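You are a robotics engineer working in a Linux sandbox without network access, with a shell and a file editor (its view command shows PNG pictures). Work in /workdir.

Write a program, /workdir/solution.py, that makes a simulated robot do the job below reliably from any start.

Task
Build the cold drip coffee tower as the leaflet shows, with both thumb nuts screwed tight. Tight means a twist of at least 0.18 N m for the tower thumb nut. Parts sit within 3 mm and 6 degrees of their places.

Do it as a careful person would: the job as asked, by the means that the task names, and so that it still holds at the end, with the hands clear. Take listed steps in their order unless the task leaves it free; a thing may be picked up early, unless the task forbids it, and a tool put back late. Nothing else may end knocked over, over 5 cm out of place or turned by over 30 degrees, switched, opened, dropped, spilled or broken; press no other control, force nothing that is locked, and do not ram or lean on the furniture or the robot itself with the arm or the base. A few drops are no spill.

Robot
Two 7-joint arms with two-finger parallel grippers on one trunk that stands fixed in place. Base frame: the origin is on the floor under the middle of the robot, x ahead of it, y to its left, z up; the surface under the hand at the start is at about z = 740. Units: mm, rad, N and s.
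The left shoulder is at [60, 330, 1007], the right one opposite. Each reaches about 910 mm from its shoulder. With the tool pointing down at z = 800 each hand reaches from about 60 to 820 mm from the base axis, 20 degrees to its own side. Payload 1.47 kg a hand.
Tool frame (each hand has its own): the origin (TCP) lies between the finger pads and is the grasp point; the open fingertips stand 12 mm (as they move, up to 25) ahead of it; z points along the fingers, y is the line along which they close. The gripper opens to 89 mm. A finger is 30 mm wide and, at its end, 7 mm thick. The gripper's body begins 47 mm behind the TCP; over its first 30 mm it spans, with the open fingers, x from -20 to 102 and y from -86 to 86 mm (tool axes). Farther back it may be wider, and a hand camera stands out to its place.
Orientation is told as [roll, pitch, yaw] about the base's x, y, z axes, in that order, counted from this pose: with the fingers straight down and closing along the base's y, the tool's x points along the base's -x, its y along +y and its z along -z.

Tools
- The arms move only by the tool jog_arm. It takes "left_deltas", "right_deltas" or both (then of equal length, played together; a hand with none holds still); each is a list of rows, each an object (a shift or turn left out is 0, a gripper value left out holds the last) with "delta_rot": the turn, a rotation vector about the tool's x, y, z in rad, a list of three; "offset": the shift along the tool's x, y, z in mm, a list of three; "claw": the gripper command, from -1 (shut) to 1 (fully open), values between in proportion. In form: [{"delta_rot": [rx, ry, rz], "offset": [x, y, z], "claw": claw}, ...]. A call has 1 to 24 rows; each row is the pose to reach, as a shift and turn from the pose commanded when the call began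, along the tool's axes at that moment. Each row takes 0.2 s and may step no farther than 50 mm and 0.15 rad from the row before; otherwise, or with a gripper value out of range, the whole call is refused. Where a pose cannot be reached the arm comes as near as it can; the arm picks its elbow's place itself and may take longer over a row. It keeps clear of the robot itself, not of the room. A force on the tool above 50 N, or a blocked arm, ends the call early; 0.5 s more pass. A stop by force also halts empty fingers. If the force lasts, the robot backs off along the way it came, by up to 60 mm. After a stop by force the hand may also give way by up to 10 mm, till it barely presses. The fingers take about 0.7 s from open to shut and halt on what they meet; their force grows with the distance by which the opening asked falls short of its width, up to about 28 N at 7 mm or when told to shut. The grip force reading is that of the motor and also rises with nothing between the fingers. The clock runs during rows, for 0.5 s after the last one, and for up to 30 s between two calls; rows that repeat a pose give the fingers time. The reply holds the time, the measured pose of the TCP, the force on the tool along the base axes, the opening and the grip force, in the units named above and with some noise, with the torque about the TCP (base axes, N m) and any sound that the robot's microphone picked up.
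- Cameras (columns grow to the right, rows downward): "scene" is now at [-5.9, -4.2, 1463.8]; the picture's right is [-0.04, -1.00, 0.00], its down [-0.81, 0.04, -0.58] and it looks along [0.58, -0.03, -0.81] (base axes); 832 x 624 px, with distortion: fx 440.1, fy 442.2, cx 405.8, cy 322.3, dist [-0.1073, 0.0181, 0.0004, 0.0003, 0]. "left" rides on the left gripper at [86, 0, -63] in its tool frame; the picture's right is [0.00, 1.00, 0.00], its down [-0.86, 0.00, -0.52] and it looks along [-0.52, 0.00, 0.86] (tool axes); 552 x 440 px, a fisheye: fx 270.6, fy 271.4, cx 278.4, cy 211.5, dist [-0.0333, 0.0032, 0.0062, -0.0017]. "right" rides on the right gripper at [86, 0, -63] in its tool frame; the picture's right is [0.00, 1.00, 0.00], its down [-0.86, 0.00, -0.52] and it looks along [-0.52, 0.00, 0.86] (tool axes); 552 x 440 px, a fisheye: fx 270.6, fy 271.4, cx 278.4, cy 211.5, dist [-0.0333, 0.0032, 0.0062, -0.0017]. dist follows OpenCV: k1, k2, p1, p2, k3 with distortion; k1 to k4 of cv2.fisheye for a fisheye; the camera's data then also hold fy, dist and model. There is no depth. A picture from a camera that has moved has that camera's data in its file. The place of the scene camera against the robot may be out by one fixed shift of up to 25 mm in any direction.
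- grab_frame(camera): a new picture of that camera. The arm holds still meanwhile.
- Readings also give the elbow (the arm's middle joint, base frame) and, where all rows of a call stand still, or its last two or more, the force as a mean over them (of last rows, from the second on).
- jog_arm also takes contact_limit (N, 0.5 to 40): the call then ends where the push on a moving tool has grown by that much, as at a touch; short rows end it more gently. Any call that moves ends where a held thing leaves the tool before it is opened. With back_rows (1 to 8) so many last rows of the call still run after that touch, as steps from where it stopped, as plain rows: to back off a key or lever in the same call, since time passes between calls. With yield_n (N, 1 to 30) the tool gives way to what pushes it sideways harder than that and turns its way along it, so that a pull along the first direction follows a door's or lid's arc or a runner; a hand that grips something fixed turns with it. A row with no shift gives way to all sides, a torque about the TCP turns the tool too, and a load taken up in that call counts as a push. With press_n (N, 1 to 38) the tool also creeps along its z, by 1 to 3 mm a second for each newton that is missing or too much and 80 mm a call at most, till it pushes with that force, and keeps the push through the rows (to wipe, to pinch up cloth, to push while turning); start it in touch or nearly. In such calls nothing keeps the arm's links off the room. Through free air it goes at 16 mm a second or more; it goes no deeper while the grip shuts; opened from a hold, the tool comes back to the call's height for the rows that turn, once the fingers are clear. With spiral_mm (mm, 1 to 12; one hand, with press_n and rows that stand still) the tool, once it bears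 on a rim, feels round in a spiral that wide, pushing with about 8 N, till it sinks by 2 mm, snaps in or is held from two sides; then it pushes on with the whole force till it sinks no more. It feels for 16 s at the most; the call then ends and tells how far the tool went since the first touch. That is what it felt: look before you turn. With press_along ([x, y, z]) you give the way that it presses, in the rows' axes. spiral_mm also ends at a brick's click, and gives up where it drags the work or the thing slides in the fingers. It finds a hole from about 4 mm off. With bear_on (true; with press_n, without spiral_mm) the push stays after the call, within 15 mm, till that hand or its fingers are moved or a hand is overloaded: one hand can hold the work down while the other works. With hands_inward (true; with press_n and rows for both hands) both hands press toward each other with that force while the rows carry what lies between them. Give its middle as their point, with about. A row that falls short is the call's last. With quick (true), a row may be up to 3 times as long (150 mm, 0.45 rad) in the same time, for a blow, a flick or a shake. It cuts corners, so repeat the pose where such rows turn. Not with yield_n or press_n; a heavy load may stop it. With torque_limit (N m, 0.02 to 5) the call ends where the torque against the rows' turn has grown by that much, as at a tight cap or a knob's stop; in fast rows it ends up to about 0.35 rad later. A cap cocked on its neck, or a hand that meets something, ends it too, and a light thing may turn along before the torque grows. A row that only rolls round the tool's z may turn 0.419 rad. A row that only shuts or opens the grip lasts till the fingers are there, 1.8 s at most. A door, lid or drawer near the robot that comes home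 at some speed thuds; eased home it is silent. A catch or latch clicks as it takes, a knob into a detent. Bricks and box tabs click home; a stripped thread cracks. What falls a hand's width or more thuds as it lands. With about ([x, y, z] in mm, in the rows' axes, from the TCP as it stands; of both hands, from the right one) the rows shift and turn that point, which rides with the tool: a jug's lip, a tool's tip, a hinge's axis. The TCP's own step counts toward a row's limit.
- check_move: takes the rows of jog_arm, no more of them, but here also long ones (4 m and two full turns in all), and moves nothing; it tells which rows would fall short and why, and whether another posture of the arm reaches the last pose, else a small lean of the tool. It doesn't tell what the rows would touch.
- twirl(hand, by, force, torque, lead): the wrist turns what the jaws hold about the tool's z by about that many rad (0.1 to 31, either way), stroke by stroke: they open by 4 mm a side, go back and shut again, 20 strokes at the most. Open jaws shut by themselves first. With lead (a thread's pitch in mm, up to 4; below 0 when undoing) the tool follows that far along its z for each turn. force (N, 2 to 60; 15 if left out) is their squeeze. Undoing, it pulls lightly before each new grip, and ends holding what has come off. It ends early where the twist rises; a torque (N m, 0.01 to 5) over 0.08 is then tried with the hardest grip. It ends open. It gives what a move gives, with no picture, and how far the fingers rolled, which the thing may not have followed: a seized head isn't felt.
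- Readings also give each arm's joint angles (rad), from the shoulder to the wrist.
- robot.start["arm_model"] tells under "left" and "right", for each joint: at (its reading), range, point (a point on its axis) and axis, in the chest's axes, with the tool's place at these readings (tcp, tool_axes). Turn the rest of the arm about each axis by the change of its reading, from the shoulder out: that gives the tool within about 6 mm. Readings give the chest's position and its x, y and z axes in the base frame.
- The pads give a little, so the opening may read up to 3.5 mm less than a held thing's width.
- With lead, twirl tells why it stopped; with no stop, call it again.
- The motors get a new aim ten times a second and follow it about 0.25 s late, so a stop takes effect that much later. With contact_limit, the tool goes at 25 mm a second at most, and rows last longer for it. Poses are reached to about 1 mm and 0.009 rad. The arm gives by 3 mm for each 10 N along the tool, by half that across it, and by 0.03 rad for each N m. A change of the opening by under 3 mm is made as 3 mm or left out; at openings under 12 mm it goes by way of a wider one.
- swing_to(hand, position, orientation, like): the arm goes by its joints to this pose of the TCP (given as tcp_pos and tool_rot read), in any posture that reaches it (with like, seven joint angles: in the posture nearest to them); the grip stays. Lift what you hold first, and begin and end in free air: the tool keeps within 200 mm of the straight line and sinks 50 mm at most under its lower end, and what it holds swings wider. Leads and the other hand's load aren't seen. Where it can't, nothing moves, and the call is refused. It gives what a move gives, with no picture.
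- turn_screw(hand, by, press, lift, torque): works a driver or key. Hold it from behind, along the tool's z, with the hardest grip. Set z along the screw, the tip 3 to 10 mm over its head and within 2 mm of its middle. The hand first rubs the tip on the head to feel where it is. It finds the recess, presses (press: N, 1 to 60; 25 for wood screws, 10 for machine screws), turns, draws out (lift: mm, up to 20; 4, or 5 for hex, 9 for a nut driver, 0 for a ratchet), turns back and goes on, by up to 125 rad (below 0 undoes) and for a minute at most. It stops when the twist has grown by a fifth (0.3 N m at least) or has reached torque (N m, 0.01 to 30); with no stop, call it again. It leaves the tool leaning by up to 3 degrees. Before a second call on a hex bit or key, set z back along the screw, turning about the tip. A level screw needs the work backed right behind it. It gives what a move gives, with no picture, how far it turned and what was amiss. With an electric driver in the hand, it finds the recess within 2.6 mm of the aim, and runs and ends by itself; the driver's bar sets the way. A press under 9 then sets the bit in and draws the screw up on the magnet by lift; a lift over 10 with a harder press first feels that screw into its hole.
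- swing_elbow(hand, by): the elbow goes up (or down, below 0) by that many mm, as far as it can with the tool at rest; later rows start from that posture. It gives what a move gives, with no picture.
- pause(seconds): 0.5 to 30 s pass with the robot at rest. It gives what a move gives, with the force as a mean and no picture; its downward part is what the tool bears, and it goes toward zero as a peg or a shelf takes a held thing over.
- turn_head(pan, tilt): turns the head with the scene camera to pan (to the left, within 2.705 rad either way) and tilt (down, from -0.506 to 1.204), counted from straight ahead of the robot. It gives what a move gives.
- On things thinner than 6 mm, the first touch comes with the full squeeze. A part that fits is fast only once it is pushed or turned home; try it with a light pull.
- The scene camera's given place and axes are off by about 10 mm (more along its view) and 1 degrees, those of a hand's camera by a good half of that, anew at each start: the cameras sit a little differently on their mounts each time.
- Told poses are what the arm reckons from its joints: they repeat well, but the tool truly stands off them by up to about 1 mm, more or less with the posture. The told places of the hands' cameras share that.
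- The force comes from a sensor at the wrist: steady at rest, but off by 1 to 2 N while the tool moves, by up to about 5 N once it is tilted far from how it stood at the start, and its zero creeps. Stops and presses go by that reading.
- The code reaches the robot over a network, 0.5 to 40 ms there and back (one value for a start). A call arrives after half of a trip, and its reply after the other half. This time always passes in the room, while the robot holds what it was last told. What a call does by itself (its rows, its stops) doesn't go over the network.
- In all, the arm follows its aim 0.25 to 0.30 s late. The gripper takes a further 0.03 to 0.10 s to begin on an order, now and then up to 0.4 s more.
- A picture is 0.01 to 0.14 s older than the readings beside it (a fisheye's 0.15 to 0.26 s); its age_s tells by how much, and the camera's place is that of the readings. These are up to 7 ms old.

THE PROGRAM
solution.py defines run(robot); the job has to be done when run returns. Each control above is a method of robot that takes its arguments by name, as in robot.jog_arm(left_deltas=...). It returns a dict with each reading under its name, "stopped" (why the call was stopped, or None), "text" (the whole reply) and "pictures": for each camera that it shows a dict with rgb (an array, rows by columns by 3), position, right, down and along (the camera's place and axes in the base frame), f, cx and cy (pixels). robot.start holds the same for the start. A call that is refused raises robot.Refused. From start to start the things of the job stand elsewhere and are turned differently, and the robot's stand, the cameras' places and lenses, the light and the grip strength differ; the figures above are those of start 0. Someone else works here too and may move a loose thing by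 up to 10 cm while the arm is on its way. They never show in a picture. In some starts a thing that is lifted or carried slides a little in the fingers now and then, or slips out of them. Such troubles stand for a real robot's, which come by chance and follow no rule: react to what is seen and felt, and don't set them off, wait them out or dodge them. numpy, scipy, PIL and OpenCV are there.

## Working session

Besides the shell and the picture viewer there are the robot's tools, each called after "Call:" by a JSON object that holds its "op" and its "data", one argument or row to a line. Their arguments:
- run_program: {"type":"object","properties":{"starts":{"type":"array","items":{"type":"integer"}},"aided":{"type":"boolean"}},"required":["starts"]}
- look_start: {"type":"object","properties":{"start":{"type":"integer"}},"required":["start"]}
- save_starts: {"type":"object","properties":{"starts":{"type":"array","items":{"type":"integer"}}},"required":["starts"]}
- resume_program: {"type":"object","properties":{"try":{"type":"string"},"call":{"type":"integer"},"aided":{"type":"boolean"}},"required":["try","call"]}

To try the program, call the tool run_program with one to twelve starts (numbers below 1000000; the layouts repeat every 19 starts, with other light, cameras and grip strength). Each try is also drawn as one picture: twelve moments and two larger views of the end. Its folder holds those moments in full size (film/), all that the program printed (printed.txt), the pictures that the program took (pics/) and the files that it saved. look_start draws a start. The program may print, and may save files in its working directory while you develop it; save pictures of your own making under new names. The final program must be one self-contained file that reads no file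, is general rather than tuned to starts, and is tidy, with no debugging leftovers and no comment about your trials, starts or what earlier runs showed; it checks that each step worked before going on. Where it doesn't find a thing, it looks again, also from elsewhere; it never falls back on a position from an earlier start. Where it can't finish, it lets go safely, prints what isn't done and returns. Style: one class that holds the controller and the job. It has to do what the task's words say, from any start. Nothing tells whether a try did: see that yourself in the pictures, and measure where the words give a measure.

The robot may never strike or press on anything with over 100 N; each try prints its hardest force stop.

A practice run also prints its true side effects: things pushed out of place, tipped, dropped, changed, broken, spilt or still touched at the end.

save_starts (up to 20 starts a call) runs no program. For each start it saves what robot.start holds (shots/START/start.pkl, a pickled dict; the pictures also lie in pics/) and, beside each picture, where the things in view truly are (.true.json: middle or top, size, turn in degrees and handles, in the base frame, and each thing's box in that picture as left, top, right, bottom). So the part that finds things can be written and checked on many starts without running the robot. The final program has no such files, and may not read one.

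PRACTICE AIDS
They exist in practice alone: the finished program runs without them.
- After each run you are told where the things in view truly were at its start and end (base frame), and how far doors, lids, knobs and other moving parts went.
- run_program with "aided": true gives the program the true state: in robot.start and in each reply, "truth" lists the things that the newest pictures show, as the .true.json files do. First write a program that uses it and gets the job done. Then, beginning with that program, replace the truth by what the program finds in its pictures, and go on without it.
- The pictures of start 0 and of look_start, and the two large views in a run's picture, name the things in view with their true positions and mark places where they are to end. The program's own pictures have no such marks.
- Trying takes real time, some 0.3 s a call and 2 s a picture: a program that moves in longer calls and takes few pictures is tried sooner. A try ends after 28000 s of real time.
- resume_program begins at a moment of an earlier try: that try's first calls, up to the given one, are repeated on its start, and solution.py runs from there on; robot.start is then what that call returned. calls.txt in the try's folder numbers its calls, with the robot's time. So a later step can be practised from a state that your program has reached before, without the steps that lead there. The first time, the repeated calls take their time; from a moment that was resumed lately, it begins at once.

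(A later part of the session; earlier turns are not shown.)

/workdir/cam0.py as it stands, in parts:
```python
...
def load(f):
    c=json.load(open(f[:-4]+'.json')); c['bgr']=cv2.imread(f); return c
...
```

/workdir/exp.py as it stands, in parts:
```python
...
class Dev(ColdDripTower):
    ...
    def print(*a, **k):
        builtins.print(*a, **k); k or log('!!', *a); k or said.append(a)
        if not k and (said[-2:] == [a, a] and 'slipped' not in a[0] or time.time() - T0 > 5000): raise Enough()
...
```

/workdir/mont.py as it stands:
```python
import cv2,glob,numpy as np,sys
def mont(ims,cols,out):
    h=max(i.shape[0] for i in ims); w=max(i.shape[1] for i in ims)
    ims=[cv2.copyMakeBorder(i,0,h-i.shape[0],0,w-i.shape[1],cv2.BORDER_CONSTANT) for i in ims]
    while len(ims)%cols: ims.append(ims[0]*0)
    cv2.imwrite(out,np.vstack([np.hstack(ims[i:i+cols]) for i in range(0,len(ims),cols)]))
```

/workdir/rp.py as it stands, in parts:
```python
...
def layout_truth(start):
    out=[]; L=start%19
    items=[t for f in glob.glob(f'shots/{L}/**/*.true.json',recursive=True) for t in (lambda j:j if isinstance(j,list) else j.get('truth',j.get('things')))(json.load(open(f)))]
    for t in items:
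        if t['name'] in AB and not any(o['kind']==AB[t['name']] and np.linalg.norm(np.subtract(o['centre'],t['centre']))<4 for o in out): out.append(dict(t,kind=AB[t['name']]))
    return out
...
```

```bash
cd /workdir && cat src/50_plan.py; cat exp.py dev.py ov.py
```

```text
    # ------------------------------------------------------------------ planning

    def grasps(self, kind):
        """Ways to hold a part: its place and axes in the tool frame, and how much worse than the best that way is."""
        radius, z0, z1 = SHAPES[kind].band
        tip, grasps = self.fingertip(2 * radius), []
        shifts = (0,) if SHAPES[kind].solids[0, 6] else (0, 15, -15, 30, -30, 50, -50, 70, -70)
        for tilt in np.radians((0, 12, -12, 24, -24, 35, -35, 45, -45, 55, -55)):
            R = self.axes([0, 0, 0, 0, tilt, 0]).T
            for across in (10, 4, -3, -6) if tilt else (0,):
                lowest = z0 + 2.2 + (15 - across) * abs(np.sin(tilt))
                heights = {max(lowest, z1 - depth) for depth in ((20, 38) if z1 - z0 > 14 else (14, 5))}
                for height, shift in itertools.product(heights, shifts):
                    touching = min(z1 - height, (15 + across) / (abs(np.sin(tilt)) + 1e-6))
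                    if touching > 0.28 * min(z1 - z0, 14):
                        penalty = 4 * abs(tilt) + 0.5 * (tilt < 0) + 10 / touching + 0.03 * (abs(shift) + abs(across) + z1 - height)
                        p = np.array([across * np.sign(tilt), 0, tip]) - R @ [shift, 0, height]
                        grasps.append(Record(p=p, R=R, tilt=tilt, width=2 * radius, penalty=penalty))
        return sorted(grasps, key=lambda grasp: grasp.penalty)

    def makeshift_grasps(self, part):
        """Ways to take a fallen part from any side, by its widest wall or by its two ends; the firmest first."""
        solids, grasps = SHAPES[part.kind].solids, []
        _, _, middle, radius, _, half, _ = solids[solids[:, 3].argmax()]
        sides = [(self.axes([0, 0, 0, 0, tilt, 0]).T, 2 * radius, half * UP) for tilt in np.radians(np.arange(-180, 180, 10))]
        if part.kind in REVERSIBLE and abs(part.R[2, 2]) < 0.5:
            sides += [(np.array([[0, -s, 0], [0, 0, s], [-1, 0, 0.0]]), 2 * half, np.array([radius, 0, 0])) for s in (-1, 1)]
        for (R, width, contact), across, depth in itertools.product(sides, (0, 5, -5, 9, -9, 11.2, -11.2, 12.5, -12.5), (1.5, 3, 7, 14)):
            for along in (0, 0.6, -0.6) if contact[2] > 15 else (0,):
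                line = [across, 0, -depth] + np.outer(np.linspace(-1, 1, 41) - along, R @ contact)
                touching = 2 * contact.sum() * (np.abs(line - [0, 0, -15.5]) < 14.9).all(1).mean()
                if touching > 4:
                    penalty = 10 / min(touching, 20) + 3 / depth + 0.06 * abs(across) + abs(along) + 2 * (contact[0] > 0)
                    p = [across, 0, self.fingertip(width) - depth] - R @ (middle * UP + along * contact)
                    grasps.append(Record(p=p, R=R, tilt=np.arccos(-R[2, 2]), width=width, penalty=penalty))
        return sorted(self.off_table(grasps, part), key=lambda grasp: grasp.penalty)

    def off_table(self, grasps, thing):
        """Those of the grasps with which the hand stays off the table, around a thing in this pose."""
        def clear(grasp):
            poses = self.holding("left", grasp, thing, self.spins(thing)[::7])
            poses = poses[np.abs(poses[:, 4]) < STEEPEST]
            return len(poses) and self.room(poses, grasp.width, []).min(1).max() > 0
        return filter(clear, grasps)

    def spins(self, thing):
        """The turns about its own axis at which a thing can be taken."""
        if not thing.solids[0, 6]:
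            return np.array([0, np.pi])
        if abs(thing.R[2, 2]) < 0.98:
            level = np.arctan2(thing.R[2, 1], thing.R[2, 0])
            return level + np.add.outer([0, np.pi], [0, -0.1, 0.1, -0.25, 0.25, -0.45, 0.45]).ravel()
        return np.arange(0, 2 * np.pi, np.pi / 16)

    def holding(self, hand, grasp, thing, spins):
        """Poses of the tool that hold a thing with this grasp, at each of the spins."""
        R = thing.R @ self.turn(np.outer(spins, UP)) @ grasp.R.T
        return self.pose_of(hand, thing.p - R @ grasp.p, R)

    def rate(self, hand, poses, rise, checks):
        """What it costs to come down that far onto poses; infinite where the arm or the hand has no room.

        checks: pairs of an opening and the bodies that the hand has to clear with it.
        """
        wrists = poses[:, :3] - 270 * self.axes(poses)[:, :, 2]
        fine = np.linalg.norm(wrists - self.arms[hand].points[1], axis=1) < LONGEST_STRETCH + 110
        fine &= np.abs(poses[:, 4]) < STEEPEST
        cost, spare = np.zeros(len(poses)), np.full((len(poses), 3), np.inf)
        for i, (height, (opening, bodies)) in enumerate(itertools.product(np.arange(0, rise, 13.0), checks)):
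            if fine.any():
                spare[fine] = np.minimum(spare[fine], self.room(self.raised(poses[fine], height), opening, bodies))
                fine &= spare.min(1) > 0
            if fine.any() and i == 0:
                cost[fine] = self.strain(hand, np.vstack([poses[fine], self.raised(poses[fine], rise)]), bodies).reshape(2, -1).max(0)
                fine &= np.isfinite(cost)
        return np.where(fine, cost + 0.12 * np.maximum(8 - spare, 0).sum(1), np.inf)

    def takes(self, hand, grasp, part):
        """The poses that take a part with a grasp, and their costs, for each way up that it may have and each opening."""
        bodies, spins = self.obstacles(hand, part), self.spins(part)
        for stance, (extra, slack) in itertools.product([self.copy(part)] + [self.flipped(part)] * (not part.sided), ((0, 18), (1, 9))):
            poses, opening = self.holding(hand, grasp, stance, spins), min(grasp.width + slack, FULLY_OPEN)
            cost = extra + 0.3 * np.abs(poses[:, 5]) + self.rate(hand, poses, HOVER, [(grasp.width, bodies), (opening, bodies + [part])])
            if np.isfinite(cost).any():
                yield Record(stance=stance, opening=opening, spins=spins, poses=poses, cost=cost)

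    def usable(self, grasps, part):
        """Those of the grasps with which a hand can take a part from where it is."""
        return (grasp for grasp in grasps if any(any(self.takes(hand, grasp, part)) for hand in SIDE))

    def plan(self, parts, seat, grasps=None):
        """The best way to take one of the parts to a seat with one grasp, or None."""
        queue, order, rise = [], itertools.count(), seat.entry - seat.p[2] + GAP

        def expand(hand, grasp):
            bodies = self.obstacles(hand, parts[0] if len(parts) == 1 else None)
            places = self.holding(hand, grasp, seat, self.spins(seat))
            placing = self.rate(hand, places, rise, [(grasp.width, bodies), (min(grasp.width + RELEASE, FULLY_OPEN), bodies + [seat])])
            for part in parts if np.isfinite(placing).any() else ():
                for take in self.takes(hand, grasp, part):
                    yaws = take.poses[:, 3, None]
                    cost = take.cost[:, None] + placing + 0.1 * np.abs(yaws - places[:, 3])
                    for _ in range(3):
                        i, j = np.unravel_index(cost.argmin(), cost.shape)
                        if np.isfinite(cost[i, j]):
                            heapq.heappush(queue, (grasp.penalty + cost[i, j] - (self.lowest(part) > self.table + 5), next(order), Record(
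                                hand=hand, grasp=grasp, part=part, stance=take.stance, spin=take.spins[i], opening=take.opening,
                                pick=take.poses[i], place=places[j], rise=rise)))
                        cost[(np.abs(yaws - yaws[i]) < 0.5) & (np.abs(places[:, 3] - places[j, 3]) < 0.5)] = np.inf

        for grasp, hand in itertools.product(self.grasps(seat.kind) if grasps is None else grasps, SIDE):
            if not (seat.kind == "nut" and seat.holder and grasp.tilt):
                heapq.heappush(queue, (grasp.penalty + 1.5, next(order), (hand, grasp)))
        tests = 0
        while queue and tests < 25:
            entry = heapq.heappop(queue)[2]
            if isinstance(entry, tuple):
                expand(*entry)
            elif self.workable(entry):
                return entry
            else:
                tests += 1
        return None

    def workable(self, plan):
        """Whether there are free ways to a plan's part and on to its seat, and the arm gets along them."""
        hand, hover = plan.hand, self.raised(plan.pick, HOVER)
        load = Record(thing=plan.part, p=plan.grasp.p, R=plan.grasp.R)
        there = self.route(hand, self.pose(hand), hover, self.width(hand), self.obstacles(hand))
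        on = there and self.route(hand, hover, self.raised(plan.place, plan.rise), plan.grasp.width, self.obstacles(hand, plan.part), load)
        return bool(on) and self.can_follow(hand, there + [plan.pick, hover] + on + [plan.place])

    def seat(self, kind, foot, along):
        """A part's place in the tower, with the thing that takes it and the height at which it enters."""
        base = self.tower[0]
        holder = base if kind in ON_RODS else [thing for thing in self.tower if thing.kind not in ("post", "nut")][-1]
        seat = self.thing(kind, holder.p + holder.R @ [along, 0, 0], base.R)
        seat.p[2] = self.table + foot + THREAD_LENGTH * (kind == "nut")
        seat.holder, seat.foot, seat.along = holder, foot, along
        seat.entry = self.table + ROD_TOP if kind in ON_RODS else seat.p[2] + SHAPES[kind].plug
        return seat

    def free_spots(self, part, keep_off=()):
        """Places on the table at which a part can be set down, roomy ones near it and near the middle first."""
        is_round = part.solids[0, 6]
        bodies = self.others(part) + list(keep_off)
        tower = Record(solids=np.array([box(-120, 120, -75, 75, 0, 50)]), p=self.tower[0].p, R=self.tower[0].R)
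        grid = np.array(list(itertools.product(range(280, 661, 20), range(-560, 561, 20), [0] if is_round else np.arange(6) * np.pi / 6)))
        reach = np.multiply.outer([0] if is_round else [-65, -30, 0, 30, 65], np.c_[np.cos(grid[:, 2]), np.sin(grid[:, 2])])
        points = np.pad(grid[:, :2] + reach, ((0, 0), (0, 0), (0, 1)), constant_values=self.table + 8)
        room = self.distance(points, bodies + [tower], 110.0).min(0) - SHAPES[part.kind].band[0]
        room = np.minimum(room, 2 * self.gap(points + 60 * UP, [], 60.0).min(0) - 50)
        room[~self.over_table(points.reshape(-1, 3), 60).reshape(points.shape[:2]).all(0)] = 0
        cost = 0.3 * np.linalg.norm(grid[:, :2] - [440, 0.4 * part.p[1]], axis=1) - 3 * np.minimum(room, 55)
        cost[room < 22] = np.inf
        for _ in range(12):
            x, y, yaw = best = grid[cost.argmin()]
            if np.isfinite(cost.min()):
                spot = self.thing(part.kind, [x, y, self.table], self.turn(UP * yaw))
                spot.holder, spot.entry = None, self.table + HOVER - GAP
                yield spot
            cost[np.linalg.norm((grid - best) * [1, 1, 100], axis=1) < 70] = np.inf

    def leaning(self, part, spots, tilt):
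        """Seats in which a part touches the table at that tilt in degrees, at each of the spots and facing all ways."""
        for spot, yaw in itertools.product(spots, np.pi / 4 * np.array([2, 6, 3, 5, 1, 7, 4, 0])):
            seat = self.rest_pose(part.kind, tilt, yaw)
            seat.p += spot.p
            seat.holder, seat.entry, seat.spot = None, seat.p[2] + HOVER - GAP, spot
            if self.parting(seat, self.others(part)) > 18:
                yield seat

    def plan_from(self, stand, part, seat):
        """The plan that would take a part to a seat if it stood like that."""
        pose = part.p, part.R
        part.p, part.R = stand.p, stand.R
        plan = self.plan([part], seat)
        part.p, part.R = pose
        return plan

    def plan_righting(self, part):
        """A plan and a seat with which a fallen part comes to stand, or else to lie where that is easier; or None."""
        all_grasps, spots = self.makeshift_grasps(part), list(itertools.islice(self.free_spots(part), 5))
        for tilt in LEANS.get(part.kind, (90,)) + (self.tilt(part),) * int(self.tilt(part) > 120):
            seats = list(self.leaning(part, spots, tilt))
            grasps = seats and list(itertools.islice(self.usable(self.off_table(all_grasps, seats[0]), part), 30))
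            for seat in seats:
                plan = self.plan([part], seat, grasps)
                if plan and (not 80 < tilt < 100 or self.plan_from(seat, part, seat.spot)):
                    return plan, seat
        return None

    def riders(self, plate):
        """The loose things that stand on a plate."""
        return [thing for thing in self.others(plate, *self.tower) if self.lowest(thing) > self.table + 4 and self.parting(thing, [plate]) < 4]

    def ready(self, part):
        """Whether a part may go straight to its seat. Which end of the beaker is open shows only once it stands."""
        return not (part.kind == "plate" and self.riders(part) or part.kind == "beaker" and self.tilt(part) > 10)

    def plan_rake(self, plate):
        """The hand and the ends of the longest free stroke that draws a far plate toward the robot by its far side, or None."""
        hand = min(SIDE, key=lambda hand: np.linalg.norm(plate.p - self.arms[hand].points[0]))
        outward = (plate.p - self.arms[hand].points[0]) * [1, 1, 0]
        away, bodies = plate.R[:, 1] * np.sign(plate.R[:, 1] @ outward), self.obstacles(hand, plate)
        askew, tilts = np.array(list(itertools.product(np.linspace(-1, 1, 9), (0.25, -0.25, 0.4, -0.4, 0.6, -0.6)))).T
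        R = self.axes(np.c_[np.zeros((len(tilts), 3)), np.arctan2(away[1], away[0]) + askew + np.pi * (tilts < 0), tilts, 0 * tilts])
        corner = np.r_[(plate.p + away * (SHAPES["plate"].band[0] + 17))[:2], self.table + 3]
        starts = self.pose_of(hand, corner - R[:, :, 0] * 15 * np.sign(tilts)[:, None] - R[:, :, 2] * self.fingertip(0), R)
        cost = np.abs(askew) + self.rate(hand, starts, HOVER, [(0, bodies + [plate])])
        plan, stroke = None, np.r_[away, 0, 0, 0]
        for length in range(10, 91, 10) if away @ outward > 450 else ():
            cost += self.rate(hand, starts - (length + 10) * stroke, HOVER, [(0, bodies)]) / 9
            if not np.isfinite(cost.min()) or self.parting(self.thing("plate", plate.p - length * away, plate.R), bodies) < 10:
                break
            plan = Record(hand=hand, start=starts[cost.argmin()], end=starts[cost.argmin()] - (length + 10) * stroke)
        return plan

    def shifted(self, things, place, yaw):
        """Copies of things, moved along with the base to that place and yaw."""
        base = self.tower[0]
        turn = self.turn(UP * yaw) @ base.R.T
        return [self.thing(thing.kind, turn @ (thing.p - base.p) + np.r_[place[:2], base.p[2]], turn @ thing.R) for thing in things]

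    def in_reach(self, base, margin=0.0):
        """Whether an upright tool gets onto both rods of a base, as it has to for the nuts."""
        rods = base.p + np.outer([-ROD_X, ROD_X], base.R[:, 0])
        reach = np.min([np.linalg.norm(rods[:, :2] - arm.points[0, :2], axis=1) for arm in self.arms.values()], 0)
< truncated lines 229-289 >
...und(np.array(t['centre']) / 8))] = t
            if name == 'check_move': LOG.write(f"   #{s.n} check {r['text'][:150]!r}\n")
            elif name != 'grab_frame':
                h = kw.get('hand') or [k for k in kw if k.endswith('_deltas')][0][:-7]
                LOG.write(f"   #{s.n} {name} {h[0]} t{r['t']:.0f} {r[h+'_tcp_pos']} {r[h+'_tool_rot']} F{r[h+'_contact_force']} w{r[h+'_grip_width']} {kw.get('contact_limit','')} {(r['stopped'] or '')[:60]}"+(f" q{r[h+'_joint angles']}" if name=='swing_to' or not kw.get('contact_limit') else '')+"\n")
            else: s.pics = s.__dict__.get('pics', 0) + 1; LOG.write(f"   #{s.n} pic {kw['camera']} no.{s.pics}\n")
            LOG.flush()
            return r
        return call
def log(*a): LOG.write(' '.join(map(str, a)) + '\n'); LOG.flush()
def plain(x):
    if isinstance(x, Record): return {'__rec__': {k: plain(v) for k, v in vars(x).items()}}
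    return x
STATE = ('mount', 'table', 'top', 'clutter', 'features', 'tight', 'mapped')
def dump(T):
    return dict({k: getattr(T, k) for k in STATE}, arms={h: vars(a) for h, a in T.arms.items()}, things=[vars(t) for t in T.things], tower=[T.things.index(t) for t in T.tower])
def restore(T, d):
    for k in STATE: setattr(T, k, d.get(k, k == 'mapped'))
    T.arms = {h: Record(**a) for h, a in d['arms'].items()}; T.things = [Record(**t) for t in d['things']]; T.tower = [T.things[i] for i in d['tower']]
def short(t): return f"{t.kind}{np.round(t.p,1)}t{np.degrees(np.arccos(np.clip(t.R[2,2],-1,1))):.1f}"
class Dev(ColdDripTower):
    def install(s, kind, foot, along):
        log(f"== {kind} {foot} {along} call {s.robot.n} real {time.time()-T0:.0f}"); print(kind[:3], end=' ')
        s.save(); super().install(kind, foot, along)
    def save(s):
        d = dump(s)
        if os.path.exists('clutter.pkl'): d['clutter'] = None
        else: pickle.dump(s.clutter.astype(np.float32) if s.clutter is not None else None, open('clutter.pkl', 'wb')); d['clutter'] = None
        pickle.dump(d, open(f'state_{s.robot.n}.pkl', 'wb'))
    def lift(s, hand, by, step=25.0, touch=None):
        if s.load is not None and by == HOVER and step == 14.0:
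            s.picks = getattr(s, 'picks', 0) + 1
            if s.picks in s.drill: s.robot.drop = [s.drill[s.picks], s.width(hand)]
        return super().lift(hand, by, step, touch)
    def aim_at(s, seat, faith):
        if s.robot.__dict__.get('drop') and s.robot.drop[0] > 0: s.robot.drop = None
        super().aim_at(seat, faith)
    def survey(s, *a):
        log('== survey', s.robot.n); s.robot.seen = {}
        if s.tower: s.save()
        super().survey(*a)
        log('truth', ' '.join(f"{t['name'].split()[-1]}{t['centre']}t{t['tilt']}" for t in s.robot.seen.values() if t['tilt'] > 1 or t['foot_top_z'][0] > 745 or t['foot_top_z'][0] < 700))
        log('found', ' '.join(f"{short(t)}s{getattr(t,'score',0):.2f}" for t in s.things), 'missing', [k for k in SHAPES if s.missing(k)], s.table)
    def pick(s, p):
        s.before = None
        log(f"pick {p.hand} {short(p.part)} tilt {np.degrees(p.grasp.tilt):.0f} grasp {p.grasp.p.round(1)} open {p.opening} pick {p.pick.round(2)} place {p.place.round(2)}"); super().pick(p)
    def support(s, things, views, others=()):
        r = super().support(things, views, others); who = sys._getframe(1).f_code.co_name
        if who == 'measure': who = sys._getframe(2).f_code.co_name
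        if who in ('confirm', 'gauge', 'fit_tower', 'sits', 'moved_near'): log(f"  {who} {short(things[0])} s{r[0]:.2f} n{r[1]}")
        return r
    def look(s, hand):
        v = super().look(hand); s.audit(s.robot.last.get('truth', []))
        if s.tower: pickle.dump(dict(things=[vars(t).copy() for t in s.things], mount=s.mount, opening=v.opening, tower=[s.things.index(t) for t in s.tower]), open(f'look_{s.robot.pics}.pkl', 'wb'))
        return v
    def audit(s, truth):
        known = s.__dict__.setdefault('known_truth', {})
        for t in truth:
            c, old = np.array(t['centre'], float), known.setdefault(t['name'], [])
            if s.load is not None and np.linalg.norm(c - s.middle(s.load.thing)) < 12: continue
            d = [np.linalg.norm(c - o) for o in old]
            if d and min(d) < 1.9: continue
            if d and min(d) < 60: log(f"?? MOVED {t['name']} {old[int(np.argmin(d))]} -> {c} t{t['tilt']} call {s.robot.n}"); old.pop(int(np.argmin(d)))
            old.append(c)
    def go(s, hand, path, step=40.0, touch=None):
        if not touch and s.tower:
            here = s.pose(hand); P = s.between([here] + path, 3, 0.03)
            if np.abs(P[:, :2] - here[:2]).max() > 8 and np.abs(np.diff(P[:, 3])).max() < 1:
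                r = s.room(P, s.width(hand), s.obstacles(hand), s.load).min(1)
                if r.min() < 2: log(f"?? TIGHT {sys._getframe(1).f_code.co_name} {r.min():.1f} at {P[r.argmin()].round(1)} first {r[0]:.1f} last {r[-1]:.1f} call {s.robot.n}")
        return super().go(hand, path, step, touch)
    def gauge(s, view, faith=1.0):
        a = s.load.p.copy(); super().gauge(view, faith); log(f"  load {s.load.p.round(1)} change {(s.load.p-a).round(1)}")
    def sight(s, seat, views):
        super().sight(seat, views); log(f"  seat {seat.p.round(1)} yaw {s.yaw(seat):.3f}")
    def sink(s, foot, step):
        r = super().sink(foot, step); log(f"  sink to {foot:.1f} -> {s.load.thing.p.round(1)} {r}"); return r
    def centre(s, seat):
        a = s.load.thing.p.copy(); super().centre(seat); log(f'  centre {a.round(1)} -> {s.load.thing.p.round(1)} axis {s.tower[0].p.round(1)}')
    def tighten(s, plan):
        return True if FAST else super().tighten(plan)
    def sits(s, seat, views):
        if FAST and seat.kind == 'nut': seat = Record(**dict(vars(seat), foot=seat.foot + 7))
        r = super().sits(seat, views); return r
    def attempt(s, f):
        for _ in range(4):
            try: return f()
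            except (Trouble, s.robot.Refused) as e:
                print(f'Setback: {e}')
                try: s.clear_hands(); s.survey()
                except (Trouble, s.robot.Refused) as e: print(f'Setback2: {e}'); s.clear_hands(); s.survey()
    def scramble(s, kinds):
        s.survey()
        for kind in kinds:
            keep, n = LEANS.get(kind, (90,)), SHAPES[kind].count
            if not s.loose(kind): continue
            last = lambda: s.loose(kind)[-1]
            for lean in (108,) if kind in ('funnel', 'spreader') else (125,) if kind == 'lid' else (101, 165):
                LEANS[kind] = (lean,); log('== SCRAMBLE', kind, lean); s.save()
                def tip():
                    part = last(); found = s.plan_righting(part)
                    if not found: return log('!! cannot scramble')
                    s.pick(found[0]); s.set_down(found[1:]); s.things.remove(part); s.survey()
                if s.loose(kind): s.attempt(tip)
            LEANS[kind] = keep; log('== RIGHT', kind)
            if kind == 'nut':
                other = s.loose('nut')[0]; ready = s.ready; s.ready = lambda p: p is not other
                s.attempt(lambda: s.install('nut', 192, -ROD_X)); s.ready = ready; continue
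            for _ in range(5):
                if not s.loose(kind) or s.tilt(last()) < 5: break
                s.save()
                if not s.attempt(lambda: s.ready(last()) and s.relocate(last()) or s.right(last())): log('!! cannot right'); break
            log('== DONE', s.loose(kind) and short(last()))
    def clear_hands(s):
        log('== clear', s.robot.n); super().clear_hands()
MIX = [("funnel", "beaker", "nut"), ("lid", "basket", "nut"), ("spreader", "cup", "nozzle"), ("lid", "flask", "funnel"), ("spreader", "beaker", "nut")]
def run(robot):
    global LOG, T0, print
    LOG, T0 = open('log.txt', 'w'), time.time(); np.set_printoptions(suppress=True, linewidth=200)
    import builtins
    said = []
    def print(*a, **k):
        builtins.print(*a, **k); k or log('!!', *a); k or said.append(a)
        if not k and (said[-2:] == [a, a] and 'slipped' not in a[0] or time.time() - T0 > 5000): raise Enough()
    rng = np.random.default_rng(int(abs(robot.start['left_tcp_pos'][0] * 1000 + robot.start['right_tcp_pos'][1] * 10)))
    Dev.drill = {int(i): int(rng.integers(3, 24)) for i in rng.choice(np.arange(1, 17 + DROPS), DROPS, replace=False)}
    try:
        if 'arm_model' in robot.start and robot.start['t'] == 0: T = Dev(Counter(robot, 0)); (T.unfold(), T.scramble(MIX[int(rng.integers(99)) % len(MIX)])) if SCRAMBLE else T.build()
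        else:
            d, n = open('/workdir/resume.txt').read().split(); st = pickle.load(open(f'/workdir/runs/{d}/state_{n}.pkl', 'rb'))
            st['clutter'] = pickle.load(open(f'/workdir/runs/{d}/clutter.pkl', 'rb'))
            robot.start = dict(pickle.load(open('/workdir/shots/0/start.pkl', 'rb')), **robot.start)
            T = Dev(Counter(robot, int(n))); restore(T, st); T.unfolded = True; T.build()
    except Enough: pass
    except Exception:
        log(traceback.format_exc()); raise
    log('real', round(time.time() - T0), 'cpu', round(time.process_time()), 'rss', resource.getrusage(resource.RUSAGE_SELF).ru_maxrss // 1024, 'began', round(T0) % 100000)
import glob,json,pickle,time,sys,os
src=''.join(open(f).read() for f in sorted(glob.glob('/workdir/src/*.py')))
exec(compile(src,'/tmp/all.py','exec')); open('/tmp/all.py','w').write(src)
from mont import mont
np.set_printoptions(precision=2,suppress=True,linewidth=200)
class Fake:
    def __init__(s,st): s.start=pickle.load(open(f'/workdir/shots/{st%19}/start.pkl','rb'))
def pic(f):
    c=json.load(open(f[:-4]+'.json')); c['rgb']=cv2.imread(f)[...,::-1].copy(); return f.split('_')[-1][:-4],c
DIRS=[f'runs/009_start{i}' for i in range(12)]+['runs/008_start14']
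def load_survey(d,calib=True,skip=4,n=16):
    T=ColdDripTower(Fake(int(d.split('start')[-1])))
    V=[T.view(*pic(f),88.9) for f in sorted(glob.glob(d+'/pics/*.png'))[skip:skip+n]]
    if calib:
        for h in SIDE: T.calibrate(h,[v for v in V if v.hand==h])
    return T,V
def draw(T,v,things,sc=3,crop=None,occ=()):
    im=cv2.resize(v.rgb[...,::-1],None,fx=sc,fy=sc,interpolation=cv2.INTER_CUBIC); U=[]
    for t in things:
        P,_=T.outline(t,v.eye,3.0 if sc>1.9 else 4.0); P=P[~T.hidden(v.eye,P,[v.fingers]+[o for o in list(things)+list(occ) if o is not t],-0.2)]
        for u in (T.project(v,P)+0.5)*sc-0.5: cv2.circle(im,tuple(np.round(u*16).astype(int).tolist()),12,(0,255,0),-1,cv2.LINE_AA,4); U.append(u)
    if crop:
        c=np.mean(U,0) if U else np.array(im.shape[1::-1])/2
        im=cv2.getRectSubPix(im,(crop,crop),(float(round(c[0])),float(round(c[1]))))
    return cv2.rotate(im,cv2.ROTATE_180)
AB={'amber filter cup':'cup','beaker funnel':'funnel','blue water flask':'flask','brass drip nozzle':'nozzle','coffee beaker':'beaker','drip tower base':'base','mesh basket':'basket','spreader lid':'spreader','tower plate':'plate','tower post':'post','tower thumb nut':'nut','wooden flask lid':'lid','drilled wooden block':'block'}
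def truth(d):
    out=[]
    for t in json.load(open(d+'/truth.json'))['truth']:
        if t['name'] in AB and not any(o['kind']==AB[t['name']] and np.linalg.norm(np.subtract(o['centre'],t['centre']))<4 for o in out): out.append(dict(t,kind=AB[t['name']]))
    return out
def cached(d):
    f='/tmp/mount_'+d.split('/')[-1]+'.pkl'; T,V=load_survey(d,not os.path.exists(f))
    if not os.path.exists(f): pickle.dump((T.mount,T.features),open(f,'wb'))
    T.mount,T.features=pickle.load(open(f,'rb'))
    for v in V: T.aim(v,T.mount[v.hand])
    return T,V
def from_truth(T,t):
    R=T.turn(UP*np.radians(t['yaw'])); return T.thing(t['kind'],np.array(t['centre'][:2]+[t['foot_top_z'][0]]),R)
def tiltof(t): return np.degrees(np.arccos(np.clip(t.R[2,2],-1,1)))
def desc(T,t): m=T.middle(t); return f"{t.kind}({m[0]:.0f},{m[1]:.0f},z{T.lowest(t):.0f},t{tiltof(t):.0f} s{getattr(t,'score',0):.2f})"
def compare(T,d):
    tr=truth(d); used=set(); msg=[]
    for t in tr:
        c=[(np.linalg.norm((T.middle(x)-t['centre'])[:2])+0.5*abs(T.lowest(x)-t['foot_top_z'][0]),i) for i,x in enumerate(T.things) if x.kind==t['kind']]
        e,i=min(c) if c else (999,-1)
        if e<(9 if t['tilt'] else 5) and (abs(tiltof(T.things[i])-t['tilt'])<8 or abs(180-tiltof(T.things[i])-t['tilt'])<8 and t['kind'] in REVERSIBLE): used.add(i)
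        else: msg.append(f"MISS {t['kind']}{t['centre']}t{t['tilt']}")
    return msg,[x for i,x in enumerate(T.things) if i not in used]

def world(d):
    T=ColdDripTower(Fake(int(d.split('start')[-1]))); T.things,T.top,T.clutter=pickle.load(open('/tmp/things_'+d.split('/')[-1]+'.pkl','rb')); return T

def state(d,n=None):
    """Controller restored from a run's checkpoint (the first by default)."""
    ns=sorted(int(f.split('_')[-1][:-4]) for f in glob.glob(d+'/state_*.pkl')); n=n or ns[0]
    st=pickle.load(open(f'{d}/state_{n}.pkl','rb')); T=ColdDripTower(Fake(int(d.split('start')[-1])))
    for k in ('mount','table','top','features'): setattr(T,k,st[k])
    T.mapped=True; T.clutter=pickle.load(open(d+'/clutter.pkl','rb')); T.arms={h:Record(**a) for h,a in st['arms'].items()}
    T.things=[Record(**t) for t in st['things']]; T.tower=[T.things[i] for i in st['tower']]
    for t in T.things: t.solids=SHAPES[t.kind].solids; t.sided=getattr(t,"sided",t.kind not in REVERSIBLE)
    T.pose=lambda h:T.sided(h,PARK); T.width=lambda h:40.; T.can_follow=lambda h,p:True
    return T
def views(T,d,nos):
    F=sorted(glob.glob(f'{d}/pics/*.png')); out=[]
    for n in nos:
        f=f'{d}/look_{n}.pkl'; out.append(T.view(*pic(F[2+n]),pickle.load(open(f,'rb'))['opening'] if os.path.exists(f) else 88.9))
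    return out
from dev import *
def looked(d,n):
    f=sorted(glob.glob(f'{d}/pics/*.png'))[2+n]; st=pickle.load(open(f'{d}/look_{n}.pkl','rb'))
    T=ColdDripTower(Fake(0)); T.mount=st['mount']; T.things=[Record(**t) for t in st['things']]; T.tower=[T.things[i] for i in st['tower']]
    for t in T.things: t.solids=SHAPES[t.kind].solids
    v=T.view(*pic(f),st['opening']); F=v.fingers
    part=min(T.loose(),key=lambda t:np.linalg.norm(T.middle(t)-F.p))
    pose=T.pose_of(v.hand,F.p,F.R); T.pose=lambda h:pose.copy()
    T.load=Record(hand=v.hand,thing=part,R=F.R.T@part.R,p=F.R.T@(part.p-F.p))
    return T,v,part
def near(T,v,things,at,sc=4,crop=440):
    im=draw(T,v,things,sc); c=(T.project(v,at[None])[0]+.5)*sc; c=np.array(im.shape[1::-1])-c
    return cv2.getRectSubPix(im,(crop,crop),(float(round(c[0])),float(round(c[1]))))
if __name__=='__main__':
    d=glob.glob(f'runs/{sys.argv[1]}*')[0]; sc=float(sys.argv[2]); ims=[]
    for n in map(int,sys.argv[3:]):
        T,v,part=looked(d,n); im=near(T,v,[part]+T.tower,T.middle(part),sc); cv2.putText(im,f'{n} {part.kind}',(5,20),0,.6,(0,0,255),2); ims.append(im)
    while len(ims)%3 and len(ims)>3: ims.append(ims[0]*0)
    cv2.imwrite('/tmp/o.png',np.vstack([np.hstack(ims[i:i+3]) for i in range(0,len(ims),3)]))
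```

```bash
cd /workdir && ls runs/026_start100 && cat runs/026_start100/printed.txt && head -c 1500 runs/026_start100/calls.txt && wc -l runs/026_start100/calls.txt && sed -n 228,275p src/50_plan.py && head -32 exp.py
```

```text
calls.txt
film
film.png
pics
printed.txt
solution.py
Setback: the spreader slipped out of the fingers
The tower is built and both nuts are tight.
1 1.2 s jog_arm
2 3.0 s jog_arm
3 6.4 s swing_to
4 9.8 s swing_to
5 11.2 s jog_arm
6 11.3 s grab_frame
7 13.4 s jog_arm
8 13.4 s grab_frame
9 16.9 s jog_arm
10 16.9 s grab_frame
11 20.3 s jog_arm
12 20.3 s grab_frame
13 23.6 s jog_arm
14 23.6 s grab_frame
15 26.4 s jog_arm
16 26.4 s grab_frame
17 29.6 s jog_arm
18 29.7 s grab_frame
19 32.5 s jog_arm
20 32.5 s grab_frame
21 35.0 s jog_arm
22 36.0 s swing_to
23 38.5 s jog_arm
24 38.6 s grab_frame
25 41.4 s jog_arm
26 41.4 s grab_frame
27 45.6 s jog_arm
28 45.7 s grab_frame
29 49.1 s jog_arm
30 49.1 s grab_frame
31 52.4 s jog_arm
32 52.4 s grab_frame
33 55.2 s jog_arm
34 55.2 s grab_frame
35 58.5 s jog_arm
36 58.5 s grab_frame
37 61.3 s jog_arm
38 61.4 s grab_frame
39 63.8 s jog_arm
40 64.8 s swing_to
41 94.8 s check_move
42 98.3 s jog_arm
43 99.4 s jog_arm
44 99.5 s grab_frame
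45 100.5 s jog_arm
46 104.7 s jog_arm
47 106.1 s jog_arm
48 107.9 s jog_arm
49 109.3 s jog_arm
50 109.3 s grab_frame
51 110.4 s jog_arm
52 114.2 s jog_arm
53 116.7 s jog_arm
54 117.8 s jog_arm
55 119.6 s jog_arm
56 119.6 s grab_frame
57 120.8 s jog_arm
58 124.1 s jog_arm
59 124.9 s swing_to
60 132.1 s check_move
61 135.7 s jog_arm
62 136.9 s jog_arm
63 136.9 s grab_frame
64 138.0 s jog_arm
65 142.2 s jog_arm
66 143.6 s jog_arm
67 145.3 s jog_arm
68 147.4 s jog_arm
69 147.4 s grab_frame
70 148.5 s jog_arm
71 152.3 s jog_arm
72 155.1 s jog_arm
73 156.3 s jog_arm
74 158.1 s jog_arm
75 158.1 s grab_frame
76 159.3 s jog_arm
77 162.5 s jog_arm
78 163.5 s swing_549 runs/026_start100/calls.txt
        reach = np.min([np.linalg.norm(rods[:, :2] - arm.points[0, :2], axis=1) for arm in self.arms.values()], 0)
        return reach.max() < NUT_REACH - margin

    def pulls(self):
        """Ways to bring the base within reach by one of its rods, short and unhindered ones first.

        The base may keep its yaw or swing in behind the rod like a trailer, so both need room.
        """
        base, pulls = self.tower[0], []
        yaw, outline = self.yaw(base), self.skin(base.solids[:1], 10.0)
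        for along, angle in itertools.product((-ROD_X, ROD_X), np.radians(np.arange(-90, 91, 15))):
            direction, swept = self.turn(UP * (yaw + angle))[:, 0] * np.sign(along), []
            for length in range(20, 301, 20):
                for turn in (0, angle - 2 * np.arctan(np.tan(angle / 2) * np.exp(-length / TRAIL))):
                    place = base.p + along * base.R[:, 0] + length * direction - along * self.turn(UP * (yaw + turn))[:, 0]
                    swept += self.shifted([base], place, yaw + turn)
                if all(self.in_reach(end, 12.0) for end in swept[-2:]):
                    points = np.vstack([outline @ body.R.T + body.p for body in swept])
                    blockers = [thing for thing in self.loose() if self.distance(points, [thing], 15.0).min() < 8]
                    if (self.over_table(points, 10).all() and self.gap(points + 25 * UP, [], 20.0).min() > 8
                            and all(SHAPES[thing.kind].band for thing in blockers)):
                        cost = length + 100 * abs(turn) + sum(250 + 200 * (thing.kind in ("nozzle", "plate")) for thing in blockers)
                        pulls.append(Record(cost=cost, along=along, shift=length * direction, swept=swept, blockers=blockers))
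                    break
        return sorted(pulls, key=lambda pull: pull.cost)

    def plan_pull(self, pull):
        """The hand and the pose with which to take the rod for a pull, or None."""
        rod, options = self.seat("post", SLAB, pull.along), []
        rise, spins = rod.entry - rod.p[2] - 20, self.spins(rod)
        for hand, grasp in itertools.product(SIDE, [grasp for grasp in self.grasps("post") if grasp.tilt > 0.55][:6]):
            poses = self.holding(hand, grasp, rod, spins)
            others = [body for body in self.obstacles(hand) if all(body is not thing for thing in self.tower + pull.blockers)]
            cost = grasp.penalty + self.rate(hand, poses, rise, [(38, others + self.tower)])
            for end in pull.swept[-2:]:
                cost += self.rate(hand, poses + np.r_[pull.shift, 0, 0, 0], rise, [(38, others + self.shifted(self.tower, end.p, self.yaw(end)))]) / 2
            for share in np.linspace(0, 1, len(pull.swept) // 2 + 1):
                cost[self.room(poses + np.r_[share * pull.shift, 0, 0, 0], 38, others).min(1) < 0] = np.inf
            options.append(Record(cost=cost.min(), hand=hand, pose=poses[cost.argmin()], rise=rise))
        best = min(options, key=lambda option: option.cost)
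        return best if np.isfinite(best.cost) else None


# ======================= development only =======================
import os, pickle, sys, time, traceback
FAST, DROPS, SCRAMBLE = False, 0, False
import resource
class Enough(BaseException): pass
class Counter:
    def __init__(s, robot, n): s._r, s.n, s.start, s.Refused = robot, n, robot.start, robot.Refused
    def __getattr__(s, name):
        f = getattr(s._r, name)
        def call(**kw):
            s.n += 1
            if name == 'jog_arm' and s.__dict__.get('drop') is not None:
                for row in [v for k, v in kw.items() if k.endswith('_deltas')][0]:
                    s.drop[0] -= 1
                    if s.drop[0] == 0: row['claw'] = min(2 * (s.drop[1] + 8) / 89 - 1, 1); LOG.write('!! FORCED DROP\n')
                    if s.drop[0] == -2: row['claw'] = -1.0
                if s.drop[0] <= -2: s.drop = None
            r = f(**kw); s.last = r
            for t in r.get('truth', []) if name == 'grab_frame' else (): s.__dict__.setdefault('seen', {})[t['name'], tuple(np.round(np.array(t['centre']) / 8))] = t
            if name == 'check_move': LOG.write(f"   #{s.n} check {r['text'][:150]!r}\n")
            elif name != 'grab_frame':
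                h = kw.get('hand') or [k for k in kw if k.endswith('_deltas')][0][:-7]
                LOG.write(f"   #{s.n} {name} {h[0]} t{r['t']:.0f} {r[h+'_tcp_pos']} {r[h+'_tool_rot']} F{r[h+'_contact_force']} w{r[h+'_grip_width']} {kw.get('contact_limit','')} {(r['stopped'] or '')[:60]}"+(f" q{r[h+'_joint angles']}" if name=='swing_to' or not kw.get('contact_limit') else '')+"\n")
            else: s.pics = s.__dict__.get('pics', 0) + 1; LOG.write(f"   #{s.n} pic {kw['camera']} no.{s.pics}\n")
            LOG.flush()
            return r
        return call
def log(*a): LOG.write(' '.join(map(str, a)) + '\n'); LOG.flush()
def plain(x):
    if isinstance(x, Record): return {'__rec__': {k: plain(v) for k, v in vars(x).items()}}
    return x
```

```bash
cd /workdir && cat ls_pics.py mm.py; python ls_pics.py runs/026_start100 40 80 2>&1 | head -50; cat /tmp/c1_0.txt /tmp/c1_1.txt | cut -c1-220
```

```text
import json,glob,sys
out=[]
for f in sorted(glob.glob(f'runs/{sys.argv[1]}/pics/*.json'),key=lambda f:int(f.split('/')[-1].split('_')[0])):
    if 'true' in f: continue
    n=int(f.split('/')[-1].split('_')[0])
    if not int(sys.argv[2])<=n<=int(sys.argv[3]): continue
    d=json.load(open(f)); out.append(f"{n}{f.split('_')[-1][0]}"+','.join(str(round(x)) for x in d['position']))
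print(' '.join(out))
import sys,cv2,glob
from mont import mont
d=sys.argv[1]; cols=int(sys.argv[2]); ims=[]
for n in sys.argv[3:]:
    f=glob.glob(f'runs/{d}/pics/{int(n):03d}_*.png')[0]
    im=cv2.imread(f)[::-1,::-1].copy(); cv2.putText(im,n,(5,25),0,0.9,(0,255,255),2); ims.append(im)
mont(ims,cols,'pics/m.png')

026_start110 MISS [('post', [611.0, 272.0, 760.0], 90)] odd [] ['post']
026_start108 MISS [('flask', [500.0, -211.0, 770.0], 35)] odd ['flask(498,-209,z739,t34 s0.51)'] []
026_start106 MISS [('nozzle', [347.0, -218.0, 754.0], 41)] odd ['nozzle(346,-217,z739,t41 s0.52)'] []
026_start104 MISS [] odd [] []
026_start102 MISS [] odd [] []
026_start111 MISS [] odd [] []
026_start109 MISS [('nozzle', [499.0, -83.0, 759.0], 90), ('flask', [496.0, -204.0, 766.0], 90)] odd ['flask(498,-202,z740,t90 s0.38)'] ['nozzle']
026_start107 MISS [] odd [] []
026_start105 MISS [] odd [] []
026_start103 MISS [('flask', [557.0, -209.0, 770.0], 73)] odd ['flask(555,-208,z739,t72 s0.48)'] []
```

```bash
cd /workdir && python ls_pics.py 026_start100 40 80; python - <<'E'
from rp import *
for t in layout_truth(100): print(t['kind'],t['centre'],t['tilt'],t['yaw'])
E
```

```text
40r475,-122,1130 42r377,-267,1132 45r466,-208,1156 47r428,-121,1144 55l610,21,901 63l551,12,902 70l552,12,868 79l581,-69,917
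base [685.0, 16.0, 842.0] 0 -128.0
beaker [558.0, 214.0, 767.0] 0 50.0
funnel [537.0, 67.0, 747.0] 0 -86.0
cup [484.0, -471.0, 761.0] 0 83.0
basket [459.0, -180.0, 758.0] 0 -176.0
spreader [465.0, -345.0, 748.0] 0 81.0
nozzle [507.0, -22.0, 756.0] 0 128.0
flask [672.0, -272.0, 781.0] 0 -168.0
lid [555.0, -332.0, 775.0] 0 -89.0
post [395.0, 318.0, 777.0] 0 164.0
post [754.0, 190.0, 777.0] 0 16.0
post [649.0, 201.0, 750.0] 90 93.0
post [532.0, 479.0, 787.0] 0 144.0
plate [520.0, 459.0, 745.0] 0 79.0
plate [675.0, -343.0, 745.0] 0 -88.0
nut [483.0, 235.0, 747.0] 0 84.0
```

```bash
cd /workdir && export OMP_NUM_THREADS=1; python ls_pics.py 026_start100 80 330; cat /tmp/c1_0.txt /tmp/c1_1.txt | wc -l; ls /tmp/g
```

```text
86l612,73,917 93l612,72,883 100r682,-154,1000 114l428,470,1142 116l641,471,1154 118l486,386,1122 121l670,151,1155 123l476,121,1131 125l378,266,1131 127l468,209,1156 130l428,120,1140 134r428,-470,1143 136r639,-470,1155 138r485,-387,1124 141r670,-151,1154 143r476,-121,1133 145r378,-266,1132 147r466,-208,1157 150r428,-120,1142 157l644,198,929 163l658,-62,968 166l658,-64,890 171l657,-64,912 178l565,58,904 185l658,-64,1002 187l658,-62,910 193l658,-64,934 200l649,528,896 209l533,45,1040 211l572,23,1040 213l573,25,1028 222l574,25,874 230l520,320,888 237l623,108,1041 240l666,95,1040 242l667,97,1027 251l666,96,874 258l541,558,898 267l610,91,1054 269l662,-6,1053 271l664,-6,1038 279l664,-5,958 286r568,-472,918 293r659,-63,977 295r656,-64,962 301r656,-64,983 308l542,-198,924 315l654,-79,1072 317l656,-80,1003 325l656,-79,1004
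10
026_start102.pkl
026_start103.pkl
026_start104.pkl
026_start105.pkl
026_start106.pkl
026_start107.pkl
026_start108.pkl
026_start109.pkl
026_start110.pkl
026_start111.pkl
```

```bash
cd /workdir && python ls_pics.py 026_start100 330 700
```

```text
333r549,-346,905 343l428,470,1142 345l641,471,1154 348l487,386,1122 350l671,150,1154 352l476,121,1131 354l379,267,1130 356l466,207,1155 358l428,120,1142 362r428,-471,1142 364r640,-470,1154 366r485,-386,1124 368r670,-152,1155 371r475,-122,1133 373r377,-266,1131 375r467,-209,1157 377r427,-120,1143 384l681,116,934 391l414,-139,1090 393l448,-168,1090 395l447,-169,1074 404l448,-168,1004 412r611,199,946 420r625,-160,1039 422r667,-146,1041 424r666,-146,1027 433r666,-146,959 441r754,-256,949 447r524,-223,937 453r523,-224,904 460r670,-260,898 468r593,80,1055 470r698,-112,1055 472r644,-15,1056 474r647,-15,1039 480r647,-13,1046 487l568,218,899 495l608,-68,1057 497l596,-109,1057 499l597,-111,1041 511l474,-161,1058 518r487,184,902 525r667,65,1058 527r696,30,1057 529r694,30,1042 541r712,4,1056 547l621,87,916 553l653,-80,1071 555l654,-79,1037 561l653,-79,1058 568r524,-224,937 575r653,-30,1097 577r652,-31,1082 583r650,-30,1097 590r640,-334,937 596r655,-47,1123 598r656,-47,1108 603r658,-47,1129
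```

```bash
cd /workdir && cat > c3.py <<'E'
import pickle,glob,numpy as np,collections
R=[dict(r,run=f[7:-4]) for f in sorted(glob.glob('/tmp/g/*.pkl')) for r in pickle.load(open(f,'rb'))['rec']]
print(len(set(r['run'] for r in R)),'runs')
for kind in sorted(set(r['kind'] for r in R)):
    K=[r for r in R if r['kind']==kind]
    tr=[r for r in K if r['true']==2 and r['taken']]
    q=lambda a:np.round(np.percentile(a,[0,5,50]),2) if len(a) else ''
    fa=[r for r in K if r['true']==0 and r['score']>0.22 and (r['plaus'] or r['taken'])]
    print(kind,'true n',len(tr),'score',q([r['score'] for r in tr]),'hue',q([r['hue'] for r in tr]),'| false',len(fa),[(round(float(r['score']),2),round(float(r['hue']),2),'T'*r['taken']) for r in sorted(fa,key=lambda r:-r['score']*r['hue'])[:7]])
E
python c3.py
```

```text
12 runs
base true n 12 score [0.53 0.56 0.66] hue [0.42 0.47 0.59] | false 3 [(0.24, 0.18, ''), (0.23, 0.17, ''), (0.24, 0.07, '')]
basket true n 12 score [0.47 0.49 0.62] hue [0.43 0.45 0.59] | false 0 []
beaker true n 12 score [0.33 0.33 0.4 ] hue [0.62 0.65 0.84] | false 1 [(0.22, 0.31, '')]
block true n 0 score  hue  | false 12 [(0.61, 0.54, 'T'), (0.58, 0.56, 'T'), (0.6, 0.54, 'T'), (0.55, 0.53, 'T'), (0.53, 0.51, 'T'), (0.53, 0.5, 'T'), (0.52, 0.49, 'T')]
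cup true n 12 score [0.42 0.43 0.46] hue [0.9  0.92 0.96] | false 0 []
flask true n 9 score [0.42 0.43 0.45] hue [0.8  0.81 0.91] | false 0 []
funnel true n 12 score [0.49 0.55 0.66] hue [0.92 0.93 0.96] | false 0 []
lid true n 12 score [0.41 0.44 0.5 ] hue [1. 1. 1.] | false 8 [(0.27, 0.99, ''), (0.25, 1.0, ''), (0.24, 0.99, ''), (0.23, 0.99, ''), (0.23, 0.99, ''), (0.22, 0.99, ''), (0.23, 0.96, '')]
nozzle true n 10 score [0.56 0.59 0.65] hue [0.98 0.98 0.99] | false 0 []
nut true n 12 score [0.59 0.6  0.7 ] hue [0.95 0.97 0.99] | false 14 [(0.75, 1.0, 'T'), (0.75, 0.99, 'T'), (0.71, 1.0, 'T'), (0.71, 0.99, 'T'), (0.7, 0.99, 'T'), (0.71, 0.95, 'T'), (0.68, 0.99, 'T')]
plate true n 24 score [0.4  0.52 0.65] hue [0.66 0.67 0.93] | false 0 []
post true n 47 score [0.48 0.5  0.67] hue [0.87 0.91 0.97] | false 6 [(0.25, 0.96, ''), (0.25, 0.97, ''), (0.25, 0.94, ''), (0.22, 0.97, ''), (0.23, 0.9, ''), (0.22, 0.85, '')]
rack true n 0 score  hue  | false 16 [(0.67, 0.67, 'T'), (0.59, 0.75, 'T'), (0.63, 0.68, 'T'), (0.58, 0.73, 'T'), (0.55, 0.73, 'T'), (0.61, 0.61, 'T'), (0.55, 0.64, 'T')]
spreader true n 12 score [0.59 0.59 0.69] hue [0.65 0.67 0.78] | false 1 [(0.23, 0.36, '')]
```

```bash
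cd /workdir && python - <<'E'
import pickle
for run,kind in (('026_start109','nozzle'),('026_start109','flask'),('026_start110','post')):
    R=pickle.load(open(f'/tmp/g/{run}.pkl','rb'))['rec']
    print(run,[(r['desc'],round(float(r['hue']),2),r['true'],r['taken'],bool(r['plaus']),r['least']) for r in R if r['kind']==kind and r['score']>0.15])
E
cat r1.py
```

```text
026_start109 [('nozzle(506,-85,z740,t0 s0.22)', 0.89, 1, False, True, 0.45), ('nozzle(344,103,z740,t0 s0.18)', 0.47, 0, False, False, 0.45), ('nozzle(458,246,z740,t0 s0.18)', 0.47, 0, False, False, 0.45), ('nozzle(505,-81,z740,t42 s0.23)', 0.88, 1, False, True, 0.3), ('nozzle(339,100,z740,t180 s0.17)', 0.62, 0, False, False, 0.3), ('nozzle(506,-85,z740,t0 s0.22)', 0.89, 1, False, True, 0.3), ('nozzle(504,-85,z740,t180 s0.23)', 0.8, 1, False, True, 0.3), ('nozzle(508,-77,z739,t63 s0.23)', 0.89, 1, False, True, 0.3), ('nozzle(459,245,z740,t180 s0.18)', 0.62, 0, False, False, 0.3), ('nozzle(339,96,z740,t41 s0.18)', 0.45, 0, False, False, 0.3), ('nozzle(504,-88,z751,t0 s0.17)', 0.8, 1, False, True, 0.38), ('nozzle(500,-93,z762,t0 s0.16)', 0.64, 1, False, True, 0.38)]
026_start109 [('flask(493,-200,z740,t0 s0.17)', 0.95, 1, False, True, 0.45), ('flask(498,-202,z740,t90 s0.38)', 0.98, 1, True, True, 0.3), ('flask(493,-200,z740,t0 s0.17)', 0.8, 1, False, False, 0.3), ('flask(493,-195,z742,t79 s0.27)', 0.5, 1, False, False, 0.3), ('flask(498,-203,z739,t33 s0.20)', 0.84, 1, False, False, 0.3), ('flask(493,-205,z740,t180 s0.19)', 0.87, 1, False, False, 0.3)]
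026_start110 [('post(556,459,z740,t0 s0.51)', 0.87, 2, True, True, 0.45), ('post(794,153,z740,t0 s0.57)', 0.95, 2, True, True, 0.45), ('post(510,393,z740,t0 s0.51)', 0.93, 2, True, True, 0.45), ('post(556,459,z740,t0 s0.51)', 0.0, 2, False, False, 0.3), ('post(794,153,z740,t0 s0.56)', 0.0, 2, False, False, 0.3), ('post(510,393,z740,t0 s0.51)', 0.0, 2, False, False, 0.3), ('post(617,272,z750,t90 s0.26)', 0.94, 2, False, True, 0.3), ('post(657,-166,z748,t92 s0.22)', 0.89, 0, False, True, 0.3), ('post(573,192,z748,t92 s0.20)', 0.87, 0, False, True, 0.3), ('post(682,-160,z749,t92 s0.20)', 0.97, 0, False, True, 0.3), ('post(603,185,z748,t93 s0.16)', 0.95, 0, False, True, 0.3), ('post(512,-263,z760,t93 s0.20)', 0.5, 0, False, False, 0.3), ('post(510,393,z751,t0 s0.40)', 0.79, 1, False, False, 0.38), ('post(556,459,z751,t0 s0.33)', 0.61, 1, False, False, 0.38), ('post(794,153,z751,t0 s0.39)', 0.64, 1, False, False, 0.38), ('post(511,393,z762,t0 s0.30)', 0.54, 1, False, False, 0.38), ('post(555,459,z762,t0 s0.30)', 0.44, 1, False, False, 0.38), ('post(794,153,z762,t0 s0.30)', 0.39, 1, False, False, 0.38), ('post(947,535,z762,t0 s0.16)', 0.93, 0, False, True, 0.38)]
from rp import *
T=fresh('runs/026_start110'); verbose(T)
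T.survey()
print([desc(T,t) for t in T.things], T.mount)
```

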